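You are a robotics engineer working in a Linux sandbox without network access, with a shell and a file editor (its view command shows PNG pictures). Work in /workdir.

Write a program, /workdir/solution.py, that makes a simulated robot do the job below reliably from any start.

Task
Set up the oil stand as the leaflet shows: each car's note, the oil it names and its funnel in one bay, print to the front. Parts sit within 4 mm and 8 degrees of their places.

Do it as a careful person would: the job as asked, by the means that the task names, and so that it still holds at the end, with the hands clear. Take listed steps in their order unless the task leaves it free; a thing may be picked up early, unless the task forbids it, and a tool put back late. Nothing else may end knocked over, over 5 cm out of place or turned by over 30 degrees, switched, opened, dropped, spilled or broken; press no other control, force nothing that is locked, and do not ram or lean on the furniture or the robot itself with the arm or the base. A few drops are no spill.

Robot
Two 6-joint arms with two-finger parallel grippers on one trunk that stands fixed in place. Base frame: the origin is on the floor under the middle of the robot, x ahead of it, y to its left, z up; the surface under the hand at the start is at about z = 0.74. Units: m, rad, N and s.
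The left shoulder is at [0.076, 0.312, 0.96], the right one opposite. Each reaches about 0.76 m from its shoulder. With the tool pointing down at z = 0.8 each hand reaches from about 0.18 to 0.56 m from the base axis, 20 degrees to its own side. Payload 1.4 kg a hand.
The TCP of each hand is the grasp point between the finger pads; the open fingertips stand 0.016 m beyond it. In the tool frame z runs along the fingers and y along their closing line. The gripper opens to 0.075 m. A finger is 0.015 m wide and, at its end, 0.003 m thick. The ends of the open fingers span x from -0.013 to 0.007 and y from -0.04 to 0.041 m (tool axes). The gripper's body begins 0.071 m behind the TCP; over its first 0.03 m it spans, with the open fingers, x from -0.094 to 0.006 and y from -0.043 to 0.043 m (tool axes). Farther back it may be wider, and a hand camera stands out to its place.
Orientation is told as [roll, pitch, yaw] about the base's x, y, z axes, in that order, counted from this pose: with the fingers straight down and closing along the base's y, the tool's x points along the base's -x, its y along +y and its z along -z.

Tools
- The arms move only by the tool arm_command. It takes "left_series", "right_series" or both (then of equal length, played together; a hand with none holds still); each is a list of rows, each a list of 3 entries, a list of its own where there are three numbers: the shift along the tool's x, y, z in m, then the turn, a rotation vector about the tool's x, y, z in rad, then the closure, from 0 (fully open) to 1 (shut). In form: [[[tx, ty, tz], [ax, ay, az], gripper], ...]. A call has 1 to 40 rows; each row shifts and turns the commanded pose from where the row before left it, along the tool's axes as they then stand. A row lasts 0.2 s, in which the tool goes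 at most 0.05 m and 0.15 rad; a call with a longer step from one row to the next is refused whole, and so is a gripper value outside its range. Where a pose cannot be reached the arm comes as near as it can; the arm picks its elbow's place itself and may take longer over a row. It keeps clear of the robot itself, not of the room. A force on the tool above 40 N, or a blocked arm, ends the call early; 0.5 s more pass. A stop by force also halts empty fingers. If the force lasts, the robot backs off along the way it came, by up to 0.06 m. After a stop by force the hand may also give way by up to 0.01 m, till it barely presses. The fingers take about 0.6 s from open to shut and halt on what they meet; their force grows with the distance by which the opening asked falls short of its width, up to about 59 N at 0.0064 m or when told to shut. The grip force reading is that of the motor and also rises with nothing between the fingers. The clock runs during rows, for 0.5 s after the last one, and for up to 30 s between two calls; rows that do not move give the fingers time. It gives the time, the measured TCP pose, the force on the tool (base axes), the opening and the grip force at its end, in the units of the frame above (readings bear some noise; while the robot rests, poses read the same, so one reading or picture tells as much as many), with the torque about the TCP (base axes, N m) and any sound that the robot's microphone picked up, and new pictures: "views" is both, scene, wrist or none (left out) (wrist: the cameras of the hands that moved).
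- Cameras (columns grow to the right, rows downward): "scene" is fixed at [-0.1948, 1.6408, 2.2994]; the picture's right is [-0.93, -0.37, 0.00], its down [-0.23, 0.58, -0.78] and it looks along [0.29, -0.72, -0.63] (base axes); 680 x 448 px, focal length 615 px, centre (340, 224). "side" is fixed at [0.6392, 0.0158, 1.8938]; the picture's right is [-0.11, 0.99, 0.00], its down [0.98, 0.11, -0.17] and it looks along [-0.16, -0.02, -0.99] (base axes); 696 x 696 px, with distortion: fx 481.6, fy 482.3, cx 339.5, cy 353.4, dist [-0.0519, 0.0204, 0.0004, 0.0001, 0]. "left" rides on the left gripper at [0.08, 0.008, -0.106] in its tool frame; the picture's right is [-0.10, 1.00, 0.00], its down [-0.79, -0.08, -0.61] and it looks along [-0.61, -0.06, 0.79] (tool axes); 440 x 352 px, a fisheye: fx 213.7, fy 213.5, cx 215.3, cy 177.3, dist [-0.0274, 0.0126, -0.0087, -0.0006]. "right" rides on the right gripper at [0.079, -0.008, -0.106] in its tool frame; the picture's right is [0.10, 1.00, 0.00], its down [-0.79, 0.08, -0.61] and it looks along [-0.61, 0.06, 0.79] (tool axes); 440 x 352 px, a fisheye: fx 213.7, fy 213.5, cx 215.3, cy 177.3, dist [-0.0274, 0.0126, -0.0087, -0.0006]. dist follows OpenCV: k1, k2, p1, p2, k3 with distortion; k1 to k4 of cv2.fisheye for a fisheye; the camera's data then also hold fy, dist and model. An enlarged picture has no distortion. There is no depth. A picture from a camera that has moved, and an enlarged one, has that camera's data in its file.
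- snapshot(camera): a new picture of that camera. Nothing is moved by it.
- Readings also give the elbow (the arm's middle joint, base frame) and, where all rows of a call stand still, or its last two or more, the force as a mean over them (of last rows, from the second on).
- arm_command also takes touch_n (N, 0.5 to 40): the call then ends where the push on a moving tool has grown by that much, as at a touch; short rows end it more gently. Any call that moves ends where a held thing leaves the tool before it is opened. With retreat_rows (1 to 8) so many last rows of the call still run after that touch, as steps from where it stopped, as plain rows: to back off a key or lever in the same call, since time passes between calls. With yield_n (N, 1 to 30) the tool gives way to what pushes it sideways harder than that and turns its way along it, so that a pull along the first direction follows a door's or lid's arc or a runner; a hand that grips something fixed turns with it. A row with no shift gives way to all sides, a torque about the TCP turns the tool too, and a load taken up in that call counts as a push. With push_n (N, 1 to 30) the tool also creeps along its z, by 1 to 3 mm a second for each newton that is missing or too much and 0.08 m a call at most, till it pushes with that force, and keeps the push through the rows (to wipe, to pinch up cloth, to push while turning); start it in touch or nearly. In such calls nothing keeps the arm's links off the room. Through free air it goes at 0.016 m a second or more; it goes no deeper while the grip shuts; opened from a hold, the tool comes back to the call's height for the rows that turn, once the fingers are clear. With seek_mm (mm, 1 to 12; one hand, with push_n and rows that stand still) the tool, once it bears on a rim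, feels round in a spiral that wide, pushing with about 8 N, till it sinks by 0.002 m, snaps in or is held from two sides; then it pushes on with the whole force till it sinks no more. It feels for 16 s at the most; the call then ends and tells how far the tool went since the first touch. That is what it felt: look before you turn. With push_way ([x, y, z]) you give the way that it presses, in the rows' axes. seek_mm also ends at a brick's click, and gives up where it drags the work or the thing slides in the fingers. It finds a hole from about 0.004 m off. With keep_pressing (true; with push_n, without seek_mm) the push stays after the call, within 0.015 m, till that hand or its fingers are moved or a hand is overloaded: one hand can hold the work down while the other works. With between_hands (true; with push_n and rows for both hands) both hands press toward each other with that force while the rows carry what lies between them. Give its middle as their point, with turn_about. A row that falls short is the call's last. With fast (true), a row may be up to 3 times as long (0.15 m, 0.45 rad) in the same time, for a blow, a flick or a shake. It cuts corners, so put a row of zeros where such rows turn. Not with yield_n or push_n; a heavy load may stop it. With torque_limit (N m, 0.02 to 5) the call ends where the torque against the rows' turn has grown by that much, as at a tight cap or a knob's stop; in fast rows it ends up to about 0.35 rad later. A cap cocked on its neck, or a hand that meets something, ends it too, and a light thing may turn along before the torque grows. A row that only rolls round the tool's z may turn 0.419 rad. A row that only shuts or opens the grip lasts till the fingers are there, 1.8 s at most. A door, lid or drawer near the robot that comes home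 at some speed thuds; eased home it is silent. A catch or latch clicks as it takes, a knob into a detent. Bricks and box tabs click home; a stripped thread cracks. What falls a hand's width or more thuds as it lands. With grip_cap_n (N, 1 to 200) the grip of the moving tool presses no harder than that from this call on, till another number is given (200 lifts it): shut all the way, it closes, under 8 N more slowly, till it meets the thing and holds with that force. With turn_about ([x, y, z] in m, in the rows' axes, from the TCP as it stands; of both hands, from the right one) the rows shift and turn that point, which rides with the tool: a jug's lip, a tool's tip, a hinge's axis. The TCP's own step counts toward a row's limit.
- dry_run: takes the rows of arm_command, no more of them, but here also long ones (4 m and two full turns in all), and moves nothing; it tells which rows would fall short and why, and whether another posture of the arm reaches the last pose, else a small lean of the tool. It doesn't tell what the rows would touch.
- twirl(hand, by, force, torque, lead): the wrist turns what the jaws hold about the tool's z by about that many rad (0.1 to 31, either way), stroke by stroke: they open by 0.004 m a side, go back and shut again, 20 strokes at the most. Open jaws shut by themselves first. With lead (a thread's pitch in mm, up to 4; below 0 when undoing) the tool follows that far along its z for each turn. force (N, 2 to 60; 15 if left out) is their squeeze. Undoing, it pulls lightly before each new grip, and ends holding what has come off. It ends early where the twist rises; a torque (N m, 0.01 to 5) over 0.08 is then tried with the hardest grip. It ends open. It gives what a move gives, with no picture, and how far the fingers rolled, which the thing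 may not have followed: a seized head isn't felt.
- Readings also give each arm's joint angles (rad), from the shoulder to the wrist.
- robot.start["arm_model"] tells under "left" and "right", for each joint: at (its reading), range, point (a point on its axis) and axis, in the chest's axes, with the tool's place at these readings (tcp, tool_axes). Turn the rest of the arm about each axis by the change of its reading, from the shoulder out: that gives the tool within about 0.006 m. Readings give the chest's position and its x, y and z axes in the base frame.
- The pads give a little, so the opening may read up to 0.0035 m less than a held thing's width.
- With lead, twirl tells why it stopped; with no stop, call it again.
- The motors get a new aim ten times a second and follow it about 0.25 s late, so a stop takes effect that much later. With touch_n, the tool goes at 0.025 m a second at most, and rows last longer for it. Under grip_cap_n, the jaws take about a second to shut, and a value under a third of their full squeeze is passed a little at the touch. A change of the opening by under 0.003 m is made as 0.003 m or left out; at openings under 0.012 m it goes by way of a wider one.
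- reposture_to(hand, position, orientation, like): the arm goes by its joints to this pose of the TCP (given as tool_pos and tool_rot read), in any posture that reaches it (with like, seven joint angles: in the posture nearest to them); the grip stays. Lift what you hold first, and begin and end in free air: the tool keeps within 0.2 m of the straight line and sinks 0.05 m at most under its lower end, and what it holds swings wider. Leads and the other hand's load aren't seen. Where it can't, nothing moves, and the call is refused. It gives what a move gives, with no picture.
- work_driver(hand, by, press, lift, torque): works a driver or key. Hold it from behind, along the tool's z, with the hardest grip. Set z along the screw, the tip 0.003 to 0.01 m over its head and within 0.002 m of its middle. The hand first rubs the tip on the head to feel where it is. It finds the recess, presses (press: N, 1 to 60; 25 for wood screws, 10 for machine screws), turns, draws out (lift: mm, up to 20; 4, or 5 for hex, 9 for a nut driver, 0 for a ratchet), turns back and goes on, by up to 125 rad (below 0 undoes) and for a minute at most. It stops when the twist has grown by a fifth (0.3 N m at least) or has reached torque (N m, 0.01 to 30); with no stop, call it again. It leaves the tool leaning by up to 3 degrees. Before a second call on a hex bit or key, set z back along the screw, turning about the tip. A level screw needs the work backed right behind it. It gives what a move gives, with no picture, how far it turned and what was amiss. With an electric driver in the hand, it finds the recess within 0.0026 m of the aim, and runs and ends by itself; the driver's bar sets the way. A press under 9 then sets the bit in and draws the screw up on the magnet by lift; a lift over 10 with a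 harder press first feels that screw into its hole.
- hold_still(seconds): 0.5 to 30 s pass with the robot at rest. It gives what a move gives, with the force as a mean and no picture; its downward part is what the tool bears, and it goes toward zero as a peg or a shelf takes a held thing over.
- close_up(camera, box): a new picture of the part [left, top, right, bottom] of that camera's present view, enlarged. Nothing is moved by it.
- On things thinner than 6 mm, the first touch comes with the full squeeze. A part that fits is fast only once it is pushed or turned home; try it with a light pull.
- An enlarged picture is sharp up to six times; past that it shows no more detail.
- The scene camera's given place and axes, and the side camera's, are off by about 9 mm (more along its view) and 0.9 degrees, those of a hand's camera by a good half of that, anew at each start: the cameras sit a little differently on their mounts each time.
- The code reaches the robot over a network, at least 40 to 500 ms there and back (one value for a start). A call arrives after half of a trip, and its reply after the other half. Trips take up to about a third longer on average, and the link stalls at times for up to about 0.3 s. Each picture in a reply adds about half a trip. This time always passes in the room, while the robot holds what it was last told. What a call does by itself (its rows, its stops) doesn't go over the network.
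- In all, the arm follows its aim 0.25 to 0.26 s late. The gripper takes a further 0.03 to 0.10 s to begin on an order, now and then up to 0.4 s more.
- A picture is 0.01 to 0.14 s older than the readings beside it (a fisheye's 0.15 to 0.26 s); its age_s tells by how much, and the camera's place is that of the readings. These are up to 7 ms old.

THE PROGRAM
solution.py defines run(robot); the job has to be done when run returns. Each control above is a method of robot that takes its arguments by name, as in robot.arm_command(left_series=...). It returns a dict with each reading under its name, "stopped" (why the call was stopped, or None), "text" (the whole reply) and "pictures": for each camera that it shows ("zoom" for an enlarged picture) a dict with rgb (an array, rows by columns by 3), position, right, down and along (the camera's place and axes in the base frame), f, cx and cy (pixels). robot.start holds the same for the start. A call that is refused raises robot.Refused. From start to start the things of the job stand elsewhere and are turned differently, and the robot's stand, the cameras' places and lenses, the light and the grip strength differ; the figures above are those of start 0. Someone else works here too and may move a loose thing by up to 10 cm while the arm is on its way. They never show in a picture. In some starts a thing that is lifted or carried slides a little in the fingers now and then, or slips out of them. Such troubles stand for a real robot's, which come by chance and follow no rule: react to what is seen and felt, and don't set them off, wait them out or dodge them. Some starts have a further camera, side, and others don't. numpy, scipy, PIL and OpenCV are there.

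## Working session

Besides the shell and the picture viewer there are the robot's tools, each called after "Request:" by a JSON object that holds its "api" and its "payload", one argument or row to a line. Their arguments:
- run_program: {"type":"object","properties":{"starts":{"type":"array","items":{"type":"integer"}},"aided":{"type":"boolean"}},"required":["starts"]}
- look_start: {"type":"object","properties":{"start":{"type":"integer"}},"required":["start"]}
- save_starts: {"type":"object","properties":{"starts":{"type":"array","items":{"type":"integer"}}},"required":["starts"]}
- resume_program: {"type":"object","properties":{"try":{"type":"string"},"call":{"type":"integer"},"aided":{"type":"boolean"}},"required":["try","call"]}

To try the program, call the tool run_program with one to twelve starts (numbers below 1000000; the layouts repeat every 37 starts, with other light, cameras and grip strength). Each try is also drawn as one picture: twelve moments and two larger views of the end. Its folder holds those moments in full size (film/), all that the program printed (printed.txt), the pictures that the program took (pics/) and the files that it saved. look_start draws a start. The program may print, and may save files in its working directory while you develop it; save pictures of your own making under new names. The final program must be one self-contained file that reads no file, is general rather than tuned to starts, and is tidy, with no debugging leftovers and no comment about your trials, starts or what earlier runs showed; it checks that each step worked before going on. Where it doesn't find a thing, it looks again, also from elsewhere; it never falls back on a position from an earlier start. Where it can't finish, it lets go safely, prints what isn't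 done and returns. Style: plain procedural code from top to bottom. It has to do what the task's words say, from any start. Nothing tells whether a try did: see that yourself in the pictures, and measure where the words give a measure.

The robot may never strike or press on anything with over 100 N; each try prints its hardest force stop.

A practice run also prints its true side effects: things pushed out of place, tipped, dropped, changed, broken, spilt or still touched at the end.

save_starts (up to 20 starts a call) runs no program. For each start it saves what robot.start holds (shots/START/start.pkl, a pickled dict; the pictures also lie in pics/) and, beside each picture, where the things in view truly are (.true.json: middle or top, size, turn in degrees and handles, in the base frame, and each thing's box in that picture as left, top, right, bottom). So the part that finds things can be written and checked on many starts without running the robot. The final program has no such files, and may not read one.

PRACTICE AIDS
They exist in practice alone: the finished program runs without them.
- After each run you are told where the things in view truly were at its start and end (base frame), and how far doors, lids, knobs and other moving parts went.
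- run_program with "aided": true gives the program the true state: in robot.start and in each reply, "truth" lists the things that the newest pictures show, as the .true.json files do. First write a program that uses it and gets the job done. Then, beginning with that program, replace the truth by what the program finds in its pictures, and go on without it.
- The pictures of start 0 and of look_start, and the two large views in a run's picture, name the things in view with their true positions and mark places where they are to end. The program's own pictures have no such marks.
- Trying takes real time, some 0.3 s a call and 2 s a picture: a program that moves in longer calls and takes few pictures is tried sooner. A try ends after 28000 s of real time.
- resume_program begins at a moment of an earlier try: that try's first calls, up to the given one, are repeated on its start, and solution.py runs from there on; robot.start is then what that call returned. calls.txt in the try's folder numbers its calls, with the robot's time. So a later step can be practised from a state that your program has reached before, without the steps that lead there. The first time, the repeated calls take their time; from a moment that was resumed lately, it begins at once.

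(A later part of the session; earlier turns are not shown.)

```bash
cd /workdir && sed -n 1040,1540p solution.py
```

```text
def find_stand(job, arm):
    """Look ahead, and then to either side, until the hand's camera has seen the stand and the fingers."""
    side = SIDE[arm.hand]
    for x, y, lean in ((0.33, 0.1, 0.15), (0.3, 0.2, 0.3), (0.36, 0.0, 0.2), (0.27, 0.08, 0.0)):
        view = shift(vec(x, y * side, 1.02)) @ turn(Z, -0.3 * side) @ turn(Y, -lean - 0.15) @ pose(DOWN)
        swing(job, arm, [inverse(arm.hand, view)[0]])
        pic = look(job, arm)
        if arm.sightings and arm.mounts:
            return pic
    raise Setback(f"the {arm.hand} hand does not find the stand")


# ---------------------------------------------------------------- finding things

UPRIGHT = ("tray", "rail", "bottle")
SURE, CLEAR = 0.35, 0.45
LYING_FUNNEL = shift(vec(0, 0.1, 0.0044)) @ turn(X, np.pi / 2 - 0.165) @ turn(Z, np.pi)
RACK_SLOTS = shift(dots((-42, 0, 42), [0], [4]) * MM)
ABOUT_FACE = turn(Z, (0, np.pi))

# The ways in which a thing can rest on the bench, the usual one first.
RESTS = {
    "funnel": LYING_FUNNEL @ turn(Z, np.radians(range(0, 360, 15))),
    "bottle": np.concatenate([[np.eye(4)], shift(0.021 * Z) @ turn(Y, np.pi / 2) @ ABOUT_FACE,
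                              shift(0.029 * Z) @ turn(X, np.pi / 2) @ ABOUT_FACE]),
    "note": shift(vec(-24, 0, 1) * MM) @ turn(Y, np.pi / 2) @ ABOUT_FACE,
}


def new_things():
    """The parts in the leaflet's order with their places, and then the other loose things."""
    def thing(name, form, place=None, bay=None):
        kind, goal = name.split()[-1], None if place is None else shift(vec(*place) * MM)
        return SimpleNamespace(name=name, kind=kind, bay=bay, form=form, goal=goal, rests=RESTS.get(kind, np.eye(4)[None]),
                               T=None, in_hand=None, fallen=False, done=False, setbacks=[])
    things = [thing("drip tray", tray_shape(), (RAIL_X, 0, PLATE)), thing("funnel rail", rail_shape(), (RAIL_X, 0, POST_TOP))]
    things += [thing(f"{c} funnel", funnel_shape(c), (RAIL_X, y, 33), c) for c, y in BAY.items()]
    things += [thing(f"{body} bottle", bottle_shape(body, c), (POCKET_X, y, PLATE), c)
               for body, (c, y) in zip(("grey", "blue", "green"), BAY.items())]
    things += [thing(f"{c} note", note_shape(c.replace("orange", "vivid")), (SLOT_X, y, PLATE), c) for c, y in BAY.items()]
    things += [thing("note rack", rack_shape()), thing("red bottle", bottle_shape("red", "red"), bay="orange")]
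    return {t.name: t for t in things}


def on_bench(points, margin=0.0):
    x, y = points[..., 0], points[..., 1]
    inside = np.minimum.reduce([x + 0.285, 0.325 - y, (0.46 + x - y) * 0.707, y + 0.42, 0.4 - x])
    return (inside > margin) & ((x < 0.2 - margin) | (np.abs(y + 0.01) > 0.21 + margin))


def bench_grid(pitch, height=0.0):
    points = dots(np.arange(-0.28, 0.33, pitch), np.arange(-0.42, 0.33, pitch), [height])
    return points[on_bench(points)]


def middle_of(thing, T):
    return apply(T, thing.form["skin"].mean(0)[None])[..., 0, :]


def lowest(thing, T):
    return apply(T, thing.form["skin"])[:, 2].min()


def fitted(job, thing, pics, T, spread, about):
    """A thing's fit near T with its match, which tells how well edges and colours agree."""
    others = scenery(job, thing)
    if len(pics) > 3 and (thing.fallen or thing.kind == "note"):
        pics = sorted(pics, key=lambda pic: -likeness([pic], thing.form["marks"], T[None], others[1:])[0])[:3]
    found = fit(pics, thing.form, T, spread, about, others)
    colours = likeness(pics, thing.form["marks"], found.T[None], others[1:], 0.5)[0]
    found.match = found.met * min(found.count / 30, 1) * np.clip(colours / 0.6, 0, 1)
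    return found


def refine(job, thing, pics, T, slide=0.004, swing=0.06):
    """Fit a thing that rests on something level."""
    return fitted(job, thing, pics, T, vec(slide, slide, 1e-4, 1e-3, 1e-3, swing), shift(middle_of(thing, T)))


def search(job, thing, pics):
    """The best fit of a thing that rests on the bench in its usual way."""
    tints, rest, spots, fits = thing.form["marks"], thing.rests[0], bench_grid(0.008), []
    spots = spots[gaps(scenery(job, thing)[1:], np.insert(spots + 0.005 * Z, 3, 0, axis=1)) > 0]
    core = tints[np.argsort(np.linalg.norm(apply(rest, tints[:, :3])[:, :2], axis=1) + (tints[:, 4] < 0))[:8]]
    near = spots[np.argsort(-likeness(pics, core, shift(spots) @ rest))[:220]]
    poses = (shift(near)[:, None] @ turn(Z, np.arange(0, 2 * np.pi, np.pi / 15)) @ rest).reshape(-1, 4, 4)
    score = likeness(pics, tints[::len(tints) // 40 + 1], poses)
    for _ in range(3):
        T = poses[score.argmax()]
        score[np.linalg.norm(middle_of(thing, poses) - middle_of(thing, T), axis=1) < 0.03] = -1
        T = home_in(pics, tints, T, vec(0.007, 0.007, 0, 0, 0, 0.2), shift(middle_of(thing, T)), 120)
        fits.append(refine(job, thing, pics, T, 0.006, 0.3))
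        if fits[-1].match > 0.45:
            break
    best = max(fits, key=lambda found: found.match)
    if thing.kind == "bottle":
        best = max((refine(job, thing, pics, best.T @ turn(Z, k * np.pi / 3), 0.004, 0.4) for k in range(6)),
                   key=lambda found: found.met + 0.03 * np.clip(print_votes(job, thing, pics, found.T), -2, 2))
    return best


def without_likes(job, thing, pics):
    """The pictures without the other things that bear this one's colour."""
    alike = [t for t in job.things.values() if t.bay and t.bay == thing.bay and t is not thing and t.T is not None]
    return [blot(pic, [apply(t.T, t.form["skin"]) for t in alike]) for pic in pics]


def likely_poses(job, thing, pics):
    """Poses of any slant near the thing's last place, the best first, that rest on something and agree with the colours seen."""
    tints, hull = thing.form["marks"], thing.form["skin"][ConvexHull(thing.form["skin"]).vertices[::2]]
    pitch, size, count, bodies = 0.005, vec(72, 72, 40).astype(int), 20000, scenery(job, thing)
    corner = middle_of(thing, thing.T) * (1, 1, 0) - pitch * size * (0.5, 0.5, 0) + 0.001 * Z
    spots = corner + pitch * dots(*map(range, size))
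    tones, layer = np.unique(tints[:, 3], return_inverse=True)
    votes = evidence(without_likes(job, thing, pics), spots.reshape(-1, size[2], 3), tones, bodies[1:])
    filled = gaps(bodies, np.insert(spots, 3, 0, axis=1)).reshape(size) < 0
    ledges = ~filled & np.insert(filled[..., :-1], 0, True, axis=2)
    volume = np.concatenate([votes.reshape(-1, *size), [0.5 * np.exp(-(distance_transform_edt(~ledges) / 3) ** 2)]])
    volume = np.pad(volume, ((0, 0), (1, 1), (1, 1), (1, 1)))

    def lookup(layers, points):
        return volume[(layers, *np.moveaxis(np.clip(np.rint((points - corner) / pitch + 1).astype(int), 0, size + 1), -1, 0))]

    mark = RANDOM.choice(np.flatnonzero(tints[:, 4] > 0), count)
    odds = np.exp(12 * votes).reshape(len(tones), -1)
    picks = np.array([RANDOM.choice(len(spots), count, p=row / row.sum()) for row in odds])[layer[mark], range(count)]
    rests = np.where(RANDOM.random((count, 1, 1)) < 0.3, np.eye(4), thing.rests[RANDOM.integers(len(thing.rests), size=count)])
    slants = spin(RANDOM.normal(size=(count, 3)) * RANDOM.uniform(0, 0.5, (count, 1))) @ pose(rests[:, :3, :3])
    poses = shift(spots[picks]) @ turn(Z, RANDOM.uniform(0, 2 * np.pi, count)) @ slants @ shift(-tints[mark, :3])
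    middle = shift(hull.mean(0))
    scale = np.repeat((1, 2 / np.linalg.norm(hull - hull.mean(0), axis=1).max()), 3)
    for width, tries, keep in ((0, 1, 400), (8, 30, 200), (6, 30, 120), (5, 30, 80), (4, 30, 80), (3, 30, 80), (2, 30, 80)):
        noise = RANDOM.normal(size=(len(poses), tries, 6)) * np.linspace(0, width * MM, tries)[:, None] * scale
        trials = poses[:, None] @ middle @ step(noise) @ inv(middle)
        trials[..., 2, 3] = np.maximum(trials[..., 2, 3], -(trials[..., 2, :3] @ hull.T).min(-1))
        score = lookup(layer, apply(trials, tints[:, :3])) @ tints[:, 4] + lookup(-1, apply(trials, hull)).max(-1)
        best = np.argsort(-score.max(1))[:keep]
        poses = trials[best, score[best].argmax(1)]
    return poses


def can_rest(job, thing, T):
    """Whether a thing at T has something close under it, and is for the most part not inside of anything."""
    below, here, above = gaps(scenery(job, thing), skin_balls(thing, shift(vec(-0.005, 0, 0.012)[:, None] * Z) @ T))
    return ((below < 0) & (above > 0)).any() and (here < -0.002).mean() < 0.35


def search_fallen(job, thing, pics):
    """The best fit of a thing that has come to rest anyhow, near its last place."""
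    poses, fits, skin = likely_poses(job, thing, pics), [], thing.form["skin"][::5]
    while len(poses) and len(fits) < 12:
        T = poses[0]
        poses = poses[np.linalg.norm(apply(poses - T, skin), axis=-1).max(1) > 0.012]
        for U in T @ turn(Z, np.arange(4 if thing.kind == "bottle" and len(fits) < 8 else 1) * np.pi / 2):
            for _ in range(2):
                found = fitted(job, thing, pics, U, vec(0.005, 0.005, 0.005, 0.2, 0.2, 0.2), shift(middle_of(thing, U)))
                U = found.T
            found.match *= 1 if can_rest(job, thing, U) else 0.3
            fits.append(found)
    return max(fits, key=lambda found: found.match * found.count ** 0.3)


def shown_tone(job, thing, pic, points, tone):
    """The tone at those of a thing's points that show in a picture."""
    uv = project(pic, points)[None]
    shown = (sample(pic.free, uv)[0] > 0) & ~blocked(points, pic.T[:3, 3], scenery(job, thing), 0.003)
    return tone_of(pic, sample(pic.rgb, uv)[0, shown], np.array(tone))


def print_votes(job, thing, pics, T):
    """Evidence that a thing's print is where the pose T has it (above zero) or on its other side."""
    patch, votes = thing.form["print"], 0.0
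    for pic in pics:
        for sign, face in ((1, T), (-1, T @ turn(Z, np.pi))):
            facing = -unit(pic.T[:3, 3] - apply(face, patch).mean(0)) @ face[:3, 0]
            bare = shown_tone(job, thing, pic, apply(face, patch), thing.form["marks"][0, 3])
            if facing > 0.25 and len(bare) > 12:
                votes += sign * facing * len(bare) / len(patch) * np.clip(1 - 2.5 * np.median(bare), -1, 1)
    return votes


def survey(job):
    """Pictures of the whole bench, taken by both hands."""
    pics, points = [], bench_grid(0.05, 0.03)
    for arm in job.arms.values():
        rise(job, arm)
    for arm in job.arms.values():
        park(job, other_arm(job, arm))
        pics.append(find_stand(job, arm))
        for _ in range(5):
            pics += look_at(job, arm, points[points[:, 1] * SIDE[arm.hand] > -0.12], pics)
    for pic in pics:
        place_picture(job.arms[pic.hand], pic, best_tool(job.arms[pic.hand], pic))
    return pics


def turned_to_tab(funnel, pics, T):
    """A funnel's pose, turned about its axis to where its colour shows beyond its rim; and how clearly it does.

    Glare can hide the tab, so the way that it last pointed has the benefit of the doubt."""
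    cones = [apply(T, np.vstack([hoop(*section, 4) for section in pair]) * MM) for pair in zip(FUNNEL, FUNNEL[1:])]
    poses = T @ turn(Z, np.radians(np.arange(0, 360, 1.5)))
    points, weights, score = apply(poses, TAB), np.where(np.abs(TAB[:, 0]) < 0.006, 1 / 15, -1 / 20), 0
    for pic in pics:
        uv, view = project(pic, points), pic.T[:3, 3] - points.mean((0, 1))
        tone = np.clip(tone_of(pic, sample(pic.rgb, uv), funnel.form["marks"][0, 3]), 0, 1)
        size = min(0.2 * abs(view @ T[:3, 2]) / (view @ view), 1)
        score += size * (tone * sample(blot(pic, cones, 1).free, uv)) @ weights
    score = sum(np.roll(score, k) for k in range(-3, 4)) / 7 * (points[:, :, 2].min(1) > 0)
    k = (score + (0 if funnel.T is None or funnel.fallen else 0.3 * (apart(poses, funnel.T)[1] < 0.3))).argmax()
    return poses[k], score[k]


def in_stand(thing, T):
    return np.all(np.abs(middle_of(thing, T)[:2]) < (0.085, 0.135))


def first_good(thing, fits):
    """The best of some fits, which are tried until one is good. The first has the benefit of the doubt."""
    best, merit = None, -1
    for found in fits:
        score = found.met ** 2 * found.match * (1.5 if best is None else 1)
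        if score > merit:
            best, merit = found, score
        fair = best.met > 0.5 and best.count > 30 and best.match > 0
        if best.met > 0.75 and best.match > SURE or thing.kind == "note" and fair:
            break
    return best


def slot_fit(job, note, pics):
    """The fit of a note that stands in its own slot, where it leans one way or the other."""
    spread = vec(0.0008, 0.001, 0.0008, 0.008, 0.015, 0.008)
    return max((fitted(job, note, pics, note.goal @ turn(Y, lean), spread, note.goal) for lean in (-0.1, 0.1)),
               key=lambda found: found.match * found.met)


def measure(job, thing, pics, T):
    """Fit a thing that is at rest near T."""
    about, spread, others = shift(middle_of(thing, T)), vec(0.004, 0.004, 1e-4, 1e-3, 1e-3, 0.06), scenery(job, thing)[1:]
    if thing.fallen or in_stand(thing, T):
        spread = vec(0.003, 0.003, 0.003, 0.04, 0.04, 0.06)
    guesses = (home_in(pics, thing.form["marks"], T, k * spread, about, others=others) if k else T for k in (0, 1, 4))
    found = first_good(thing, (fitted(job, thing, pics, guess, spread, about) for guess in guesses))
    if thing.kind == "note" and in_stand(thing, found.T) and apart(found.T, thing.goal)[1] < 0.5:
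        seated = slot_fit(job, thing, pics)
        return seated if seated.met > 0.8 * found.met and seated.match > 0.7 * found.match else found
    return found


def fits_in_hand(job, thing, pics, tool, hold):
    """Fits of a held thing: first as it sat in the fingers, then as if it had slid down or turned in them."""
    def pinched(found):
        pads = carried(tool, dots([0], [0], np.linspace(-0.02, FINGER_TIP, 13), [0.004]))
        found.match *= gaps([(found.T, thing.form["solids"])], pads).min() < 0
        return found

    if hold.by_tips:
        tips, spread = tool @ shift(FINGER_TIP * Z), vec(0.002, 0.0004, 0.002, 0.02, 0.08, 0.02)
        poses = tips @ turn(Y, np.linspace(-0.3, 0.3, 5)) @ inv(tips) @ thing.T
        yield max((pinched(fitted(job, thing, pics, T, spread, tips)) for T in poses),
                  key=lambda found: found.match - 0.15 * apart(found.T, thing.T)[1])
        return
    yield fitted(job, thing, pics, thing.T, vec(0.0015, 0.0004, 0.0015, 0.015, 0.04, 0.015), tool)
    spread, others = vec(0.004, 0.0006, 0.004, 0.02, 0.07, 0.02), scenery(job, thing)[1:]
    loose = spread * vec(1, 1, 1, 3.5, 1, 3.5) if thing.kind in ("bottle", "funnel") else spread
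    for drop, widening in ((0, 0), (0.004, 1), (0.008, 3), (0.012, 1), (0.02, 1))[:3 if thing.kind == "note" else 5]:
        about, T = shift(-drop * Z) @ [tool, thing.T]
        T = home_in(pics, thing.form["marks"], T, widening * spread, about, others=others) if widening else T
        yield pinched(fitted(job, thing, pics, fitted(job, thing, pics, T, loose, about).T, loose, about))


def seats_for(job, thing):
    """The places that are made for a thing."""
    slots = job.things["note rack"].T @ RACK_SLOTS if thing.kind == "note" else []
    return [] if thing.goal is None else [thing.goal, *slots]


def seat_fits(job, thing, pics):
    fits = [refine(job, thing, pics, T, 0.002, 0.02) for T in seats_for(job, thing)]
    return fits + [slot_fit(job, thing, pics)] if thing.kind == "note" else fits


def righted(job, note, pics, T):
    """Of the four poses in which a note fills the room that it has at T, the one whose print is seen best.

    Where that does not tell, it is the one that is turned the least from the last."""
    middle = shift(0.024 * Z)
    poses = T @ middle @ spin(np.pi * np.eye(4)[:, :3]) @ inv(middle)
    fits = [fitted(job, note, pics, U, vec(0.002, 0.003, 0.003, 0.02, 0.02, 0.02), U @ middle) for U in poses]
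    return max(fits, key=lambda found: (found.met - 0.3) * found.count - 2 * apart(found.T, note.T)[1]).T


def facing(job, thing, pics, T):
    """A pose like T in which the thing's tab or print is on the side where it shows; and how clearly it does.

    Of the two like poses of a thing that has neither, it is the one nearer to its pose in the stand."""
    if thing.kind == "funnel":
        return turned_to_tab(thing, without_likes(job, thing, pics), T)
    if thing.kind == "note" and thing.fallen:
        T = righted(job, thing, pics, T)
        return T, abs(print_votes(job, thing, pics, T)) + 0.15
    if "print" in thing.form:
        votes = print_votes(job, thing, pics, T)
        return (T @ turn(Z, np.pi), -votes) if votes < -0.2 else (T, votes)
    return T @ turn(Z, np.pi * (T[0, 0] < 0)), 1.0


def has_stayed(thing, T):
    return thing.T is not None and np.linalg.norm(middle_of(thing, T) - middle_of(thing, thing.T)) < 0.004


def best_fit(job, thing, pics, anyhow):
    """A thing's fit where it was, or else at a usual rest or, if that is asked for, lying anyhow."""
    fits = [] if thing.T is None else [measure(job, thing, pics, thing.T)]
    if fits and fits[0].match > SURE and (has_stayed(thing, fits[0].T) or not anyhow):
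        return fits[0]
    fits += seat_fits(job, thing, pics) + ([] if thing.kind == "note" else [search(job, thing, pics)])
    best = max(fits, key=lambda found: found.match * (1.3 if has_stayed(thing, found.T) else 1))
    if anyhow and thing.T is not None and len(pics) > 1:
        found = search_fallen(job, thing, pics)
        if found.match > best.match * (1.5 if has_stayed(thing, best.T) else 1.05):
            best, thing.fallen = found, thing.fallen or found.match > SURE
    return best


def find(job, thing, pics):
    """Find a thing in these pictures and, as long as that is not sure, in new ones from other sides."""
    pics = list(pics)
    for looks in range(9):
        found = best_fit(job, thing, pics, thing.fallen or looks > 2)
        job.searching, toward = found.match < SURE - 0.01 * looks, 0 * Z
        if found.match > SURE / 2:
            points, stayed = apply(found.T, thing.form["skin"][::5]), has_stayed(thing, found.T)
            views = (0 if stayed else 1) + (1 if thing.fallen else 0) - 0.15 * looks
            sure = not job.searching and sum(in_view(pic, pic.T, points).mean() for pic in pics) >= views
            T, clear = facing(job, thing, pics, found.T)
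            if thing.kind == "funnel":
                points, toward = apply(found.T, hoop(*disc(142, 38)) * MM), found.T[:3, 2]
            if sure and (clear > CLEAR - 0.05 * looks or stayed and thing.kind != "funnel" and not thing.fallen):
                T = measure(job, thing, pics, T).T if thing.kind == "funnel" or thing.fallen else T
                thing.T = T if thing.kind == "funnel" else shift(-min(lowest(thing, T), 0) * Z) @ T
                return
        else:
            points = bench_grid(0.04, 0.03)
            if thing.T is not None and looks < 6:
                points = points[np.argsort(np.linalg.norm(points - middle_of(thing, thing.T), axis=1))[:16 + 6 * looks]]
        side = points[:, 1].mean() - job.trunk[1, 3] + (0.1 if looks % 2 else -0.1)
        pics += look_at(job, job.arms["left" if side > 0 else "right"], points, pics, thing, toward)
    raise Setback(f"the {thing.name} is not to be found")


def find_all(job):
    pics, things = insist(survey, job), job.things
    loose = [t for kind in ("bottle", "funnel", "rack", "rail", "tray") for t in things.values() if t.kind == kind]
    for thing in loose:
        found = search(job, thing, pics)
        thing.T = facing(job, thing, pics, found.T)[0] if found.match > SURE / 2 else None
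    for thing in loose:
        if thing.T is not None or thing.name != "red bottle":
            find(job, thing, pics)
    for thing in things.values():
        if thing.kind == "note":
            found = max(seat_fits(job, thing, pics), key=lambda f: f.match)
            thing.T = facing(job, thing, pics, found.T)[0]
            if found.match < SURE / 3:
                find(job, thing, pics)


# ---------------------------------------------------------------- choosing grasps


def grasps(points, yaws, leans, pad, cost=0.0):
    """Tool poses, closing level, that put a point of the pads on one of the given points; and a cost for each."""
    points = vec(*points) * MM
    index, yaw, lean = dots(range(len(points)), np.radians(yaws), np.radians(leans)).T
    at = points[index.astype(int)]
    poses = shift(at) @ turn(Z, yaw) @ turn(Y, -lean) @ pose(DOWN) @ shift(-vec(*pad) * MM)
    return poses, cost + 0.4 * lean ** 2 + 400 * at[:, 1] ** 2


def side_grasps(walls, offsets, tip_height, leans):
    """Grasps that close along a thing's x, with the lowest corner of the fingertips at a height."""
    poses, costs = grasps([(x, y, tip_height) for x in walls for y in offsets], (-90, 90), leans, (1.2, 0, 16))
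    return shift(0.0062 * np.abs(poses[:, 2, :1]) * Z) @ poses, costs


def edge_grasps(yaw):
    """Grasps of a note by two opposite edges, with the fingertips on the bench if it lies there on either face."""
    poses, costs = side_grasps((0,), (-12, 0, 12), 0, range(-30, 46, 5))
    return np.concatenate([inv(turn(Z, yaw) @ rest) @ poses for rest in RESTS["note"]]), np.tile(costs, 2) + 0.5


def hooks():
    """Poses of the shut fingers in the rail's middle hole, and a cost for each."""
    tilt, yaw = np.radians(dots(range(0, 41, 10), range(0, 360, 15)).T)
    return shift(0.004 * Z) @ turn(Y, tilt) @ turn(Z, yaw) @ pose(DOWN) @ shift(-FINGER_TIP * Z), 2 * tilt ** 2


def leanings(hinge, *degrees):
    """Ways to let a thing go leaning toward the robot, about an edge at x = hinge; and a cost for each."""
    return shift(hinge * MM * X) @ turn(Y, -np.radians(degrees)) @ shift(-hinge * MM * X), 0.25 * np.arange(len(degrees)) ** 2


def handling(options, width, wide, release, force, settings=None, tipping=np.zeros((3, 3)), probes=(), by_tips=False):
    """A way to hold a thing: its width in the fingers, their opening on the way to it and on letting go, their
    force, and the poses in which it may be let go in its place (none: it is not lifted).
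    It is tipped about a corner by some degrees and enters some way inward. A thing that would swing in the
    fingers is not rubbed into its place but tried at some probes beside. The very tips may have to hold it."""
    return SimpleNamespace(grasps=options[0], costs=options[1], width=width * MM, wide=wide * MM, release=release * MM,
                           force=force, settings=settings, probes=vec(*probes) * MM, by_tips=by_tips,
                           tipping=vec(*tipping) * vec(MM, np.pi / 180, MM)[:, None])


ROLLS = np.radians(np.arange(-150, 181, 30))
SEAT_DEPTH = {"tray": 0.006, "rail": 0.017, "funnel": 0.088, "bottle": 0.018, "note": 0.0105}
SAFE_FALL = {"tray": 0.005, "rail": 0.0125, "funnel": 0.04, "bottle": 0.008, "note": 0.005}
INTO_HOLE = (turn(Z, ROLLS), 0.6 * np.abs(ROLLS)), np.zeros((3, 3)), (9 * X, 9 * Y, -9 * X, -9 * Y)
RIM_GRASPS = grasps([(0, 0, 140.5)], [*range(45, 136, 5), *range(225, 316, 5)], range(-75, 91, 5), (-2, 0, 4))
CARRYING = {
    "tray": handling(side_grasps((-23.5, 23.5), range(-40, 41, 10), 9, range(-30, 46, 5)), 2.5, 16, 6, 40,
                     leanings(-24.5, 0, 3, 6), ((-24.5, 102.5, 0), (-2.5, -6, 0), (4.5, -5.5, -2.5))),
    "rail": handling(side_grasps((0,), range(-60, 61, 10), 2.5, range(-30, 51, 5)), 40, 54, 50, 50, leanings(-7, 0, 4, 8, 12)),
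    "funnel": handling(RIM_GRASPS, 56, 73, 66, 15, *INTO_HOLE),
    "bottle": handling(grasps([(0, 0, 137)], range(0, 360, 10), range(-16, 81, 8), (-0.5, 0, 7)), 30, 52, 42, 45, leanings(0, 0)),
    "note": handling(side_grasps((0,), (0, -10, 10), 36, range(-30, 51, 5)), 2, 18, 8, 30,
                     leanings(0, 6.5), ((0, 34, 0), (-9, 0, 0), (0, -4, 3))),
}
# Further ways to hold a thing that has fallen: a funnel by its tab or its spout, a bottle by its body, a note by its edges.
ASLANT, NOT_INTO_PLACE = (*range(-150, -29, 15), *range(30, 151, 15)), (turn(Z, [0]), vec(np.inf))
PINCHING = handling(edge_grasps(np.pi / 2), 68, 75, 75, 14, NOT_INTO_PLACE, by_tips=True)
BY_TAB = grasps([(0, -5, 140.5)], [*range(-25, 26, 10), *range(155, 206, 10)], range(-80, 91, 10), (-2, 0, 4), 0.7)
BY_SPOUT = grasps([(0, 0, 74)], range(0, 360, 20), (-120, -90, -60, 60, 90, 120), (0, 0, 8))
BY_CAP = [grasps([(0, 0, 137)], range(0, 360, pitch), leans, (-0.5, 0, 7))
          for pitch, leans in ((15, (-90, -75, -60, -45, 90)), (30, ASLANT[:4] + ASLANT[-4:]))]
BY_BODY = [grasps(dots([0], [0], (25, 45, 65, 85)), yaws, ASLANT, (0, 0, 7)) for yaws in ((0, 180), (90, 270))]
SALVAGING = {
    "funnel": [handling(BY_TAB, 66, 75, 75, 15, *INTO_HOLE), handling(BY_SPOUT, 18, 36, 30, 20, NOT_INTO_PLACE)],
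    "bottle": [handling(BY_CAP[0], 30, 52, 42, 45, leanings(0, 0)), handling(BY_CAP[1], 30, 52, 42, 45, NOT_INTO_PLACE),
               handling(BY_BODY[0], 58, 75, 70, 30, NOT_INTO_PLACE), handling(BY_BODY[1], 42, 62, 54, 30, NOT_INTO_PLACE)],
    "note": [PINCHING, handling(edge_grasps(0), 48, 62, 62, 14, NOT_INTO_PLACE, by_tips=True)],
}
TWISTING, DRAGGING = handling(RIM_GRASPS, 56, 66, 64, 10), handling(hooks(), 0, 0, 0, 10)
STAND_OFF, LIFT, EXTRA_MOVE, HANDY = 0.045, 0.022, 3.0, vec(-0.17, 0, 0)


def sunk(thing, T):
    """How deep a thing at T may sit in the stand or in the rack."""
    return SEAT_DEPTH[thing.kind] * (lowest(thing, T) > 0.002 and abs(T[2, 2]) > 0.7)


def clear_height(thing, hold, T):
    """How far a thing is lifted from T."""
    return LIFT + sunk(thing, T) if hold.settings else 0.0


def reach_costs(arm, hold, T, height):
    """Postures at each grasp, backed off from it and lifted, and their cost by the joints' ranges."""
    tools, balls = T[..., None, :, :] @ hold.grasps, hand_balls(hold.width)
    balls = balls[ConvexHull(balls[:, :3]).vertices]
    ok = (tools[..., 2, :3] @ balls[:, :3].T - balls[:, 3]).min(-1) + tools[..., 2, 3] > -0.002
    q, slack, tools = np.zeros((3, *ok.shape, 6)), np.zeros((3, *ok.shape)), tools[ok]
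    q[:, ok], slack[:, ok] = joints_for(arm, np.array([tools, tools @ shift(-STAND_OFF * Z), shift(height * Z) @ tools]))
    slack = slack.min(0)
    return q, np.where(slack > 0.035, 2.5 * np.exp(-np.maximum(slack, 0) / 0.12), np.inf)


def grasp_costs(job, thing, hold, T, taking=True):
    """The cost of every grasp for taking or leaving a thing at T, for one hand after the other.

    It is infinite where there is no room, and high where the thing does not show on the way to it."""
    height, bodies, result = clear_height(thing, hold, T), scenery(job, thing), []
    loose, tight = hand_balls(hold.wide if taking else hold.release), hand_balls(hold.width)
    skin = apply(T, thing.form["skin"][::len(thing.form["skin"]) // 13])
    tips = loose[:, 2] > -0.025
    checks = (1, loose[~tips], 0, [(T, thing.form["solids"])]), (2, tight[~tips], 0, []), (1, loose[tips], 0.002, [])
    lifted = max(gaps(bodies, skin_balls(thing, shift(height * Z) @ T)).min(), 0.001) if height else FAR
    for arm in job.arms.values():
        q, costs = reach_costs(arm, hold, T, height)
        ok, least = np.flatnonzero(np.isfinite(costs)), np.full(len(costs), lifted)
        for way, own, leeway, others in checks:
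            for t in (0, 1, 0.5):
                gap = room(arm, q[0, ok] * (1 - t) + q[way, ok] * t, bodies + others, own).min(1)
                least[ok] = np.minimum(least[ok], 4 * (gap + leeway) if leeway else gap)
                ok = ok[least[ok] > 0]
        if taking and len(ok):
            eyes = (tool_at(arm, q[1, ok]) @ arm.mount)[:, :3, 3]
            costs[ok] += 5 * hidden_from(eyes, skin, bodies_of(job, thing)).mean(1) ** 3
        result.append(costs + np.where(least > 0, 2.5 * np.exp(-np.maximum(least, 0) / 0.005), np.inf))
    return np.concatenate(result)


def own_costs(job, thing, hold):
    """The cost of every grasp in itself, for one hand after the other. Grasps like those that went wrong cost more."""
    costs = {hand: hold.costs.copy() for hand in job.arms}
    for move in thing.setbacks:
        far, angle = apart(move.grasp, hold.grasps)
        costs[move.arm.hand] += np.exp(-(far / 0.02) ** 2 - (angle / 0.3) ** 2)
    return np.concatenate(list(costs.values()))
```

```bash
cd /workdir && sed -n 1540,2042p solution.py
```

```text
def new_move(job, thing, ways, k, target, cost):
    hold, arm, grasp = [(hold, arm, grasp) for hold in ways for arm in job.arms.values() for grasp in hold.grasps][k]
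    return SimpleNamespace(thing=thing, hold=hold, arm=arm, grasp=grasp, origin=thing.T, target=target, cost=cost, unseen=False)


def setting_costs(job, thing, hold):
    """For every grasp, the cost of setting a thing into its place, and the pose in which it is let go.

    A note that is held by its side edges gets there by way of the other hand."""
    poses = thing.goal @ hold.settings[0]
    if hold is PINCHING:
        return np.full(2 * len(hold.grasps), EXTRA_MOVE), poses.repeat(2 * len(hold.grasps), 0)
    costs = np.array([grasp_costs(job, thing, hold, T, False) for T in poses]) + hold.settings[1][:, None]
    return costs.min(0), poses[costs.argmin(0)]


def are_free(job, thing, poses, margin):
    """Which of these poses on the bench have room for the thing."""
    skin = skin_balls(thing, poses)[:, ::3]
    return on_bench(skin, 0.75 * margin).all(1) & (gaps(scenery(job, thing)[1:], skin).min(1) > margin)


def free_stops(job, thing):
    """Poses in which a thing can be set down for a while, the handiest first.

    They are its free slots if it is a note, and spots on the bench, where it rests as usual or as it now does."""
    stops = np.zeros((0, 4, 4))
    if thing.kind == "note":
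        notes = [(t.T, t.form["solids"]) for t in job.things.values() if t.kind == "note" and t is not thing]
        slots = [T for T in seats_for(job, thing) if gaps(notes, skin_balls(thing, T)).min() > 0.005]
        stops = np.array([T @ U for T in slots for U in ABOUT_FACE])
    spots = bench_grid(0.045)
    spots = spots[(spots[:, 0] < 0.12) & (spots[:, 1] > -0.3)]
    spots = spots[np.argsort(np.linalg.norm(spots - HANDY, axis=1))]
    rests = thing.rests[np.unique([0, (thing.rests[:, 2, :3] @ thing.T[2, :3]).argmax()])]
    rests = shift(-middle_of(thing, rests) * (1, 1, 0)) @ rests
    poses = (shift(spots)[:, None, None] @ turn(Z, np.arange(0, 2 * np.pi, np.pi / 6))[:, None] @ rests).reshape(-1, 4, 4)
    return np.concatenate([stops.reshape(-1, 4, 4), poses[are_free(job, thing, poses, 0.02)]])


def resting_place(job, arm, hold, origin, tried):
    """Where the held thing can be put down as it now sits in the fingers: where it came from, or else near by."""
    thing, hand = arm.held, list(job.arms).index(arm.hand)
    as_held = altered(hold, grasps=inv(thing.in_hand)[None])
    poses = np.concatenate([[origin], free_stops(job, thing)])[int(not can_rest(job, thing, origin)):]
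    costs = reach_costs(arm, as_held, poses, LIFT)[1][:, 0] + 5 * apart(poses, origin)[0]
    best = poses[np.argsort(costs + sum(apart(poses, T)[0] < 0.05 for T in tried))[:40]]
    return next((T for T in best if grasp_costs(job, thing, as_held, T, False)[hand] < 2), best[0])


def cheapest_chain(here, via, there, own):
    """From the costs of all grasps here, at each stop, there and in themselves: the cost of the cheapest way
    by one to four stops, its first grasp, and its stops."""
    onward, choices = there + own, []
    for _ in range(4):
        from_stop = via + onward
        by_stop = own + via + EXTRA_MOVE + from_stop.min(1)[:, None]
        choices.append((by_stop.argmin(0), from_stop.argmin(1), onward < there + own))
        onward = np.minimum(there + own, by_stop.min(0))
    total = here + by_stop.min(0)
    k, chain = total.argmin(), []
    for stop_for, grasp_at, goes_on in choices[::-1]:
        chain.append(stop_for[k])
        k = grasp_at[chain[-1]]
        if not goes_on[k]:
            break
    return total.min(), total.argmin(), chain


def plan_carry(job, thing, later=None, shunned=()):
    """The next move of a thing on its way to its place. Its cost is infinite where there is no way.

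    If no grasp serves for the whole way, it goes by way of stops. With `later`, the job as it
    will stand at the thing's turn, it is only brought to a stop from which it can go on then.
    Stops near the shunned points cost more."""
    def costs_at(scene, T):
        return np.concatenate([grasp_costs(scene, thing, hold, T) for hold in ways])

    ways = [CARRYING[thing.kind], *(SALVAGING.get(thing.kind, []) if thing.fallen else [])]
    here, own = costs_at(job, thing.T), np.concatenate([own_costs(job, thing, hold) for hold in ways])
    there, settings = (np.concatenate(column) for column in zip(*[setting_costs(later or job, thing, hold) for hold in ways]))
    direct = here + own + there + (np.inf if later else 0)
    stops = free_stops(job, thing)[:700000 // len(own)] if direct.min() > EXTRA_MOVE + 1 else []
    if len(stops):
        via = np.hstack([reach_costs(arm, hold, stops, LIFT)[1] for hold in ways for arm in job.arms.values()])
        spots = middle_of(thing, stops)[:, None, :2]
        via += 1.5 * np.linalg.norm(spots - HANDY[:2], axis=-1)
        via += sum(2 * (np.linalg.norm(spots - point[:2], axis=-1) < 0.13) for point in shunned)
        unchecked = np.ones(len(stops), bool)
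        for tries in range(80):
            cost, k, chain = cheapest_chain(here, via + 0.04 * tries * unchecked[:, None], there, own)
            if cost >= direct.min():
                break
            if not unchecked[chain].any():
                return new_move(job, thing, ways, k, stops[chain[0]], cost)
            for stop in np.intersect1d(chain, np.flatnonzero(unchecked)):
                for scene in filter(None, (job, later)):
                    via[stop] = np.maximum(via[stop], costs_at(scene, stops[stop]))
            unchecked[chain] = False
    k = direct.argmin()
    return new_move(job, thing, ways, k, settings[k], direct[k])


def poses_in_air(job, arm):
    """Poses between the arms at which the held thing can be held up, and a cost for each."""
    middles = HANDY + (0, job.trunk[1, 3], 0.2) + RANDOM.normal(size=(6000, 3)) * 0.04
    poses = pose(Rotation.random(6000, RANDOM).as_matrix(), middles)
    q, slack = joints_for(arm, poses @ inv(arm.held.in_hand))
    poses, q = poses[slack > 0.25], q[slack > 0.25]
    free = room(arm, q, scenery(job, arm.held), own_balls(arm)).min(1) > 0.025
    return poses, np.where(free, 0.1 * np.abs(q - arm.q).sum(1), np.inf)


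def plan_passing(job, giver):
    """The move by which the other hand takes a held note by its faces. It starts from a pose in the air."""
    thing, taker, hold = giver.held, other_arm(job, giver), CARRYING["note"]
    onward, settings = setting_costs(job, thing, hold)
    busy = np.repeat([arm is giver for arm in job.arms.values()], len(hold.grasps))
    onward = np.where(busy, np.inf, onward + own_costs(job, thing, hold))
    poses, costs = poses_in_air(job, giver)
    q = joints_for(giver, poses @ inv(thing.in_hand))[0]
    costs += (np.tile(reach_costs(taker, hold, poses, 0)[1], 2) + onward).min(1)
    moves = []
    for i in np.argsort(costs)[:16]:
        solids = as_solids(arm_balls(giver, q[i], hand_balls(giver.width)) + (0, 0, 0, 0.01))
        scene = altered(job, things={**job.things, "arm": SimpleNamespace(name="arm", T=np.eye(4), form={"solids": solids})})
        total = costs[i] + onward + grasp_costs(scene, thing, hold, poses[i])
        moves.append(new_move(job, thing, [hold], total.argmin(), settings[total.argmin()], total.min()))
        moves[-1].origin = poses[i]
    return min(moves, key=lambda move: move.cost)


def plan_slide(job, thing, hold, path, rest):
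    """The move that slides a thing along a path of poses as far as pays, given the cost of the rest from each."""
    costs = np.maximum.accumulate([grasp_costs(job, thing, hold, T) for T in path])
    costs = (costs + own_costs(job, thing, hold) + np.array(rest)[:, None])[1:]
    i, k = np.unravel_index(costs.argmin(), costs.shape)
    return new_move(job, thing, [hold], k, path[i + 1], costs[i, k])


def plan_twist(job, funnel):
    """The move that turns a funnel in its hole, as far toward its proper turn as one grasp allows."""
    angle = rotvec(inv(funnel.goal) @ funnel.T)[2]
    angles = np.linspace(angle, 0, 2 + int(abs(angle) / 0.25))
    path = np.concatenate([[funnel.T], funnel.goal @ turn(Z, angles[1:])])
    return plan_slide(job, funnel, TWISTING, path, 3 * np.sqrt(np.abs(angles)))


def plan_drag(job, rail):
    """The move that draws the rail over the bench, away from the robot, to where it can be gripped."""
    hold, moves = CARRYING["rail"], []
    onward = own_costs(job, rail, hold) + setting_costs(job, rail, hold)[0]
    for way in (X, unit(X + Y), unit(X - Y)):
        path = shift(np.arange(0, 0.1, 0.012)[:, None] * way) @ rail.T
        free = np.minimum.accumulate(np.r_[True, are_free(job, rail, path[1:], 0.004)])
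        rest = [(grasp_costs(job, rail, hold, T) + onward).min() if ok else np.inf for T, ok in zip(path, free)]
        moves.append(plan_slide(job, rail, DRAGGING, path, rest))
    return min(moves, key=lambda move: move.cost)


def foresee(job, count):
    """The job as it will stand when so many parts are set."""
    things = [altered(t, T=t.goal) if i < count else t for i, t in enumerate(job.things.values())]
    return altered(job, things={t.name: t for t in things})


def plan_clearing(job, part):
    """The move that takes a bottle aside which would be in this part's way or hard to get at after it, or None."""
    def taking(scene, thing):
        return grasp_costs(scene, thing, CARRYING[thing.kind], thing.T)

    def effort(left_out):
        scene = altered(job, things={n: t for n, t in job.things.items() if n not in left_out})
        here, there = taking(scene, part), setting_costs(scene, part, CARRYING[part.kind])[0]
        return min((here + there).min(), here.min() + there.min() + EXTRA_MOVE * (1 if part.kind in UPRIGHT else 3), 20)

    names = list(job.things)
    now = names.index(part.name)
    bottles = [t for t in list(job.things.values())[now + 1:] if t.kind == "bottle" and t.goal is not None]
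    aside = []
    for bottle in bottles:
        before, after, last = (taking(foresee(job, count), bottle).min() for count in (now, now + 1, names.index(bottle.name)))
        if last > 1.2 and after > before + 0.3:
            aside.append(bottle)
    if bottles and effort([]) > effort([t.name for t in bottles]) + 0.9:
        aside += sorted(bottles, key=lambda bottle: -effort([t.name for t in bottles if t is not bottle]))[:1]
    moves = (plan_carry(job, bottle, foresee(job, names.index(bottle.name)), [middle_of(part, part.T)]) for bottle in aside)
    return next((move for move in moves if np.isfinite(move.cost) and apart(move.origin, move.target)[0] > 0.04), None)


def hangs(thing):
    """Whether a thing is a funnel that hangs in its own hole, however it is turned."""
    return thing.kind == "funnel" and np.linalg.norm(apply(inv(thing.goal) @ thing.T, 0.087 * Z[None]) - 0.087 * Z) < 0.007


def next_move(job, part):
    if hangs(part):
        return plan_twist(job, part)
    move = plan_clearing(job, part) or plan_carry(job, part)
    if move.thing.kind == "rail" and move.cost > EXTRA_MOVE and not in_stand(part, part.T):
        drag = plan_drag(job, part)
        return drag if drag.cost + 0.5 < move.cost else move
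    return move


# ---------------------------------------------------------------- picking and placing


def grip(job, arm, width, **options):
    arm.closure = float(np.clip(1 - width / OPENING, 0, 1))
    send(job, arm, [arm.aim], **options)


def holds(arm, hold):
    return arm.closure == 1 and (hold.width == 0 or max(hold.width - 0.006, 0.0003) < arm.width < hold.width + 0.004)


def take_hold(job, move):
    """Go to a thing, see that it is still there, and shut the fingers on it."""
    thing, arm, hold = move.thing, move.arm, move.hold
    park(job, other_arm(job, arm))
    grip(job, arm, hold.wide)
    travel(job, arm, joints_for(arm, thing.T @ move.grasp @ shift(-STAND_OFF * Z))[0])
    pics = [look(job, arm)]
    found = measure(job, thing, pics, thing.T)
    T, clear = facing(job, thing, pics, found.T)
    if thing.kind not in ("tray", "rail") and clear > CLEAR and apart(T, found.T)[1] > 0.1:
        found = measure(job, thing, pics, T)
    far, angle = apart(found.T @ move.grasp, thing.T @ move.grasp)
    found_again = any(last.unseen and has_stayed(thing, last.origin) for last in thing.setbacks[-1:])
    if (found.match > SURE / 2 or found.met > 0.7 and found.count > 40) and far < 0.008 and angle < 0.2:
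        thing.T = move.origin = found.T
    elif found.match > SURE or not found_again:
        move.unseen = True
        raise Setback(f"the {thing.name} is not where it was")
    tool = thing.T @ move.grasp
    near = tool @ shift(-0.02 * Z)
    settle(job, arm, near, tool[:3, 2], near[None, :3, 3], 0.0015)
    deeper = 0.003 * hold.by_tips * np.sign(move.grasp[0, 2]) * thing.T[:3, 0]
    glide(job, arm, shift(deeper) @ tool, touching=hold.by_tips)
    grip(job, arm, 0, grip_cap_n=hold.force)
    if not holds(arm, hold):
        raise Setback(f"the fingers missed the {thing.name}")
    arm.held, thing.in_hand = thing, shift((inv(tool_at(arm, arm.q)) @ tool)[:3, 3] * (1, 0, 1)) @ inv(move.grasp)


def watch(job, arm):
    """A picture of the held thing from the other hand, in a list, if that can get a view of it."""
    thing, other = arm.held, other_arm(job, arm)
    points, toward = apply(thing.T, thing.form["skin"][::3]), -1.5 * thing.T[:3, 0] * (thing.kind == "note")
    pics = look_at(job, other, points, [], thing, toward) if is_parked(other) else [look(job, other)]
    return [blot(pic, [apply(arm.pic.tool, hull) for hull in hand_hulls(arm.width)], 5) for pic in pics]


def check_hold(arm, hold):
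    if not holds(arm, hold):
        raise Setback(f"the {arm.held.name} has slipped from the fingers")


def look_in_hand(job, arm, hold):
    """See how the held thing sits in the fingers.

    The other hand looks too where the thing has slid, and at an upright note, whose slant the holding hand cannot see."""
    thing, pics = arm.held, [look(job, arm)]
    check_hold(arm, hold)
    found = first_good(thing, fits_in_hand(job, thing, pics, arm.pic.tool, hold))
    slid = np.linalg.norm(apply(found.T - thing.T, thing.form["skin"]), axis=1).max() > 0.007
    if slid or found.match < SURE / 1.5 or thing.kind == "note" and thing.T[2, 2] > 0.7 or not is_parked(other_arm(job, arm)):
        pics += watch(job, arm)
        found = first_good(thing, fits_in_hand(job, thing, pics, arm.pic.tool, hold))
    if found.match > SURE / 1.5 and (len(pics) == 2 or hold is not CARRYING["note"]):
        thing.T, thing.in_hand = found.T, inv(arm.pic.tool) @ found.T


def lower(job, arm, hold, tool, rim):
    """Let the held thing down past a rim, which is so high over its goal, and tell whether it went.

    If it meets the rim, it is rubbed about there, or lifted and tried beside."""
    depth = min(0.3 * rim, 0.006)
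    over, on, under = (shift((rim + k * depth) * Z) @ tool for k in (1, -1, -2.3))
    zigzag = vec((0.7, 0, 0), (-1, 0, 0), (1, 0.7, 0), (-1, 0.7, 0), (1, -0.7, 0), (-1, -0.7, 0), (0, 0, 0))
    probing = [(0.2, [over, *(shift(probe) @ [over, under])]) for probe in hold.probes]
    rubbing = [(0.15, [on, *(shift(k * depth * zigzag) @ on), under]) for k in (1.1, 1.6)]
    for pace, stops in [(0.2, [under]), *(probing or rubbing)]:
        glide(job, arm, *stops, pace=pace, touching=True)
        if (tool_at(arm, arm.q) - tool)[2, 3] < rim - depth:
            return True
    return False


def hold_over(job, arm, hold, T, target):
    """Bring the held thing to rest at a pose over its target, by what the camera sees."""
    thing, skin = arm.held, arm.held.form["skin"]
    for _ in range(2):
        look_in_hand(job, arm, hold)
        if room(arm, nearest_joints(arm, target @ inv(thing.in_hand)), scenery(job, thing), hand_balls(arm.width)).min() < -0.006:
            raise Setback(f"the {thing.name} sits so in the fingers that they have no room")
        settle(job, arm, T @ inv(thing.in_hand), -Z, apply(T, skin[skin[:, 2] < 0.001]), 0.001)
    if apart(thing.T, T)[0] > 0.012:
        raise Setback(f"the {arm.hand} arm does not get the {thing.name} over its place")


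def is_down(thing, target, rim):
    miss = middle_of(thing, thing.T) - middle_of(thing, target)
    beside = rim > 0 and thing.kind != "funnel" and np.hypot(*(thing.T - target)[:2, 3]) > 0.006
    return miss[2] < (SAFE_FALL[thing.kind] if rim else 0.005) and np.hypot(*miss[:2]) < 0.012 and not beside


def place(job, arm, hold, target):
    """Set the held thing down, and see that it is down.

    Into a tight place it goes with one corner first, which is then drawn to the walls."""
    thing, rim, side = arm.held, sunk(arm.held, target), SIDE[arm.hand] * np.sign(target[0, 0])
    corner, tilt, inward = hold.tipping * (rim > 0) * vec((1, side, 1), (side, 1, 1), (1, side, 1))
    tipped, inward = target @ shift(corner) @ spin(tilt) @ shift(-corner), target[:3, :3].round() @ inward
    entry, pressed = shift(inward * (1, 1, 0)) @ tipped, shift(inward * (-1.2, -1.2, 1))
    way = [shift(inward) @ tipped, pressed @ tipped, pressed @ target] if inward.any() else []
    above = shift(clear_height(thing, hold, target) * Z) @ target
    park(job, other_arm(job, arm))
    travel(job, arm, nearest_joints(arm, above @ inv(thing.in_hand)))
    for _ in range(3):
        hold_over(job, arm, hold, shift((rim + 0.008) * Z) @ entry, target)
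        hand = inv(thing.in_hand)
        if rim < 0.008 or lower(job, arm, hold, entry @ hand, rim):
            glide(job, arm, *([*way, shift(-0.002 * Z) @ target] @ hand), pace=0.22, touching=True)
            look_in_hand(job, arm, hold)
            if is_down(thing, target, rim):
                return
        glide(job, arm, shift(clear_height(thing, hold, target) * Z) @ tool_at(arm, arm.q))
    raise Setback(f"the {thing.name} does not go into its place")


def let_go(job, arm, hold, target=None):
    """Leave the weight to the support, open the fingers and draw them back."""
    tool = tool_at(arm, arm.q)
    if arm.held:
        arm.held.T, arm.held = tool @ arm.held.in_hand if in_stand(arm.held, target) else target, None
    glide(job, arm, tool, touching=True)
    grip(job, arm, max(hold.release, arm.width + hold.release - hold.width) if arm.closure == 1 else arm.width)
    glide(job, arm, tool @ shift(-STAND_OFF * Z))


def read_note(job, arm, hold):
    """Show the print of a note that lay on its face to the other hand, to tell its head from its foot."""
    thing, other = arm.held, other_arm(job, arm)
    poses, costs = poses_in_air(job, arm)
    costs += 4 * poses[:, :3, 0] @ unit(2 * Z + SIDE[other.hand] * Y)
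    travel(job, arm, joints_for(arm, poses[costs.argmin()] @ inv(thing.in_hand))[0])
    look_in_hand(job, arm, hold)
    pics = []
    while len(pics) < 3 and abs(print_votes(job, thing, pics, thing.T)) < 0.8:
        park(job, other)
        pics.append(other.pic if watch(job, arm) else arm.pic)
    thing.T = righted(job, thing, pics, thing.T)
    thing.in_hand = inv(arm.pic.tool) @ thing.T
    park(job, other)


def pass_over(job, giver, pinch):
    """Hold a note up for the other hand, which takes it by its faces. The job's move is then that hand's."""
    if giver.held.in_hand[2, 0] < 0:
        read_note(job, giver, pinch)
    move = plan_passing(job, giver)
    if not np.isfinite(move.cost):
        raise Setback(f"the {move.thing.name} cannot be passed to the other hand")
    travel(job, giver, joints_for(giver, move.origin @ inv(move.thing.in_hand))[0])
    look_in_hand(job, giver, pinch)
    try:
        take_hold(job, move)
    except Setback:
        if apart(tool_at(move.arm, move.arm.q), move.thing.T @ move.grasp)[0] < STAND_OFF:
            let_go(job, move.arm, move.hold)
        raise
    job.move, giver.held = move, None
    let_go(job, giver, pinch)


def carry_out(job):
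    move = job.move
    thing, arm, hold = move.thing, move.arm, move.hold
    take_hold(job, move)
    if hold is DRAGGING:
        glide(job, arm, move.target @ move.grasp, touching=True)
    elif hold is TWISTING:
        glide(job, arm, shift(0.005 * Z) @ move.target @ inv(thing.in_hand))
        look_in_hand(job, arm, hold)
        for height in (0.005, -0.002):
            glide(job, arm, shift(height * Z) @ move.target @ inv(thing.in_hand), touching=height < 0)
    else:
        glide(job, arm, shift(clear_height(thing, hold, thing.T) * Z) @ thing.T @ inv(thing.in_hand))
        check_hold(arm, hold)
        if hold is PINCHING and sunk(thing, move.target):
            pass_over(job, arm, hold)
        place(job, job.move.arm, job.move.hold, job.move.target)
    let_go(job, job.move.arm, job.move.hold, job.move.target)
    find(job, thing, [look(job, a) for a in job.arms.values() if not is_parked(a)])


def put_back(job):
    """Put down what is still held, where it came from if that can be, and get the hand free."""
    thing, arm, hold, target, tried = job.move.thing, job.move.arm, job.move.hold, job.move.origin, []
    send(job, arm, [arm.aim])
    while arm.held and holds(arm, hold) and hold.settings and len(tried) < 3:
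        try:
            tried.append(target := resting_place(job, arm, hold, job.move.origin, tried))
            glide(job, arm, shift(LIFT * Z) @ tool_at(arm, arm.q))
            place(job, arm, hold, target)
            break
        except Setback as setback:
            print(setback)
    if arm.held and not holds(arm, hold):
        arm.held, thing.fallen = None, True
    if arm.closure == 1:
        let_go(job, arm, hold, target)


def recover(job):
    put_back(job)
    find(job, job.move.thing, [look(job, job.move.arm)])


def is_set(part):
    """Whether a part is down in its seat, which then leaves it no more play than is allowed, and faces the right way."""
    if part.T is None:
        return False
    move = middle_of(part, part.T) - middle_of(part, part.goal)
    angles = np.degrees(rotvec(part.T @ inv(part.goal)))
    height, limits = {"tray": (0.0018, (5, 5, 6)), "rail": (0.004, (8, 8, 15)), "bottle": (0.004, (8, 8, 15)),
                      "funnel": (0.005, (9, 9, 5.5 if part.done else 3.5)), "note": (0.004, (7, 18, 15))}[part.kind]
    return np.linalg.norm(move[:2]) < 0.006 and move[2] < height and (np.abs(angles) < limits).all()


def set_part(job, part):
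    """Make one move after the other until a part is seen in its place. If there is no move, look at it anew."""
    for _ in range(16):
        part.done = is_set(part)
        if part.done:
            part.T, part.fallen = part.goal if part.kind in UPRIGHT else part.T, False
            return
        job.move = next_move(job, part)
        if not np.isfinite(job.move.cost):
            part.fallen = True
            find(job, part, [])
            break
        try:
            carry_out(job)
        except Setback as setback:
            print(setback)
            job.move.thing.setbacks.append(job.move)
            insist(recover, job)
    raise Setback(f"the {part.name} could not be set")


def all_still_set(job, parts):
    """Look over the stand with both hands, and find in these pictures the parts that a touch could have moved."""
    loose = [part for part in parts if part.kind not in ("tray", "rail")]
    points, pics = np.vstack([apply(part.T, part.form["marks"][::6, :3]) for part in loose]), []
    for arm in job.arms.values():
        pics += look_at(job, arm, points, pics, toward=unit(2 * Z - X))
    for part in loose:
        find(job, part, pics)
    return all(is_set(part) for part in parts)


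def new_job(robot):
    return SimpleNamespace(robot=robot, arms={hand: new_arm(robot.start, hand) for hand in SIDE}, things=new_things(),
                           searching=True, trunk=shift(-AHEAD), move=None)


def set_all(job, parts):
    """Set the parts in their order, and see at the end that they all still are."""
    for checks in range(4):
        for part in parts:
            insist(set_part, job, part)
        if checks == 3 or all_still_set(job, parts):
            return


def withdraw(job, arm):
    """Put down what the hand still holds, and take it clear of the bench."""
    if arm.held:
        put_back(job)
    if arm.sightings:
        park(job, arm)


def run(robot):
    job = new_job(robot)
    parts = [thing for thing in job.things.values() if thing.goal is not None]
    try:
        find_all(job)
        for last in ("green funnel", "green note"):
            set_all(job, parts[:list(job.things).index(last) + 1])
    except Setback as setback:
        print(setback)
    for arm in job.arms.values():
        try:
            insist(withdraw, job, arm)
        except Setback as setback:
            print(f"Not done: the {arm.hand} hand is not clear: {setback}")
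    missing = [part.name for part in parts if not is_set(part)]
    print("Not done: " + ", ".join(missing) if missing else "The oil stand is set up.")
```

```bash
cd /workdir && mkdir -p bak3 && cp p_*.py p_head.txt solution.py bak3/ && md5sum solution.py
```

```text
973626325a08de0ffc26e3602d3d38b6  solution.py
```

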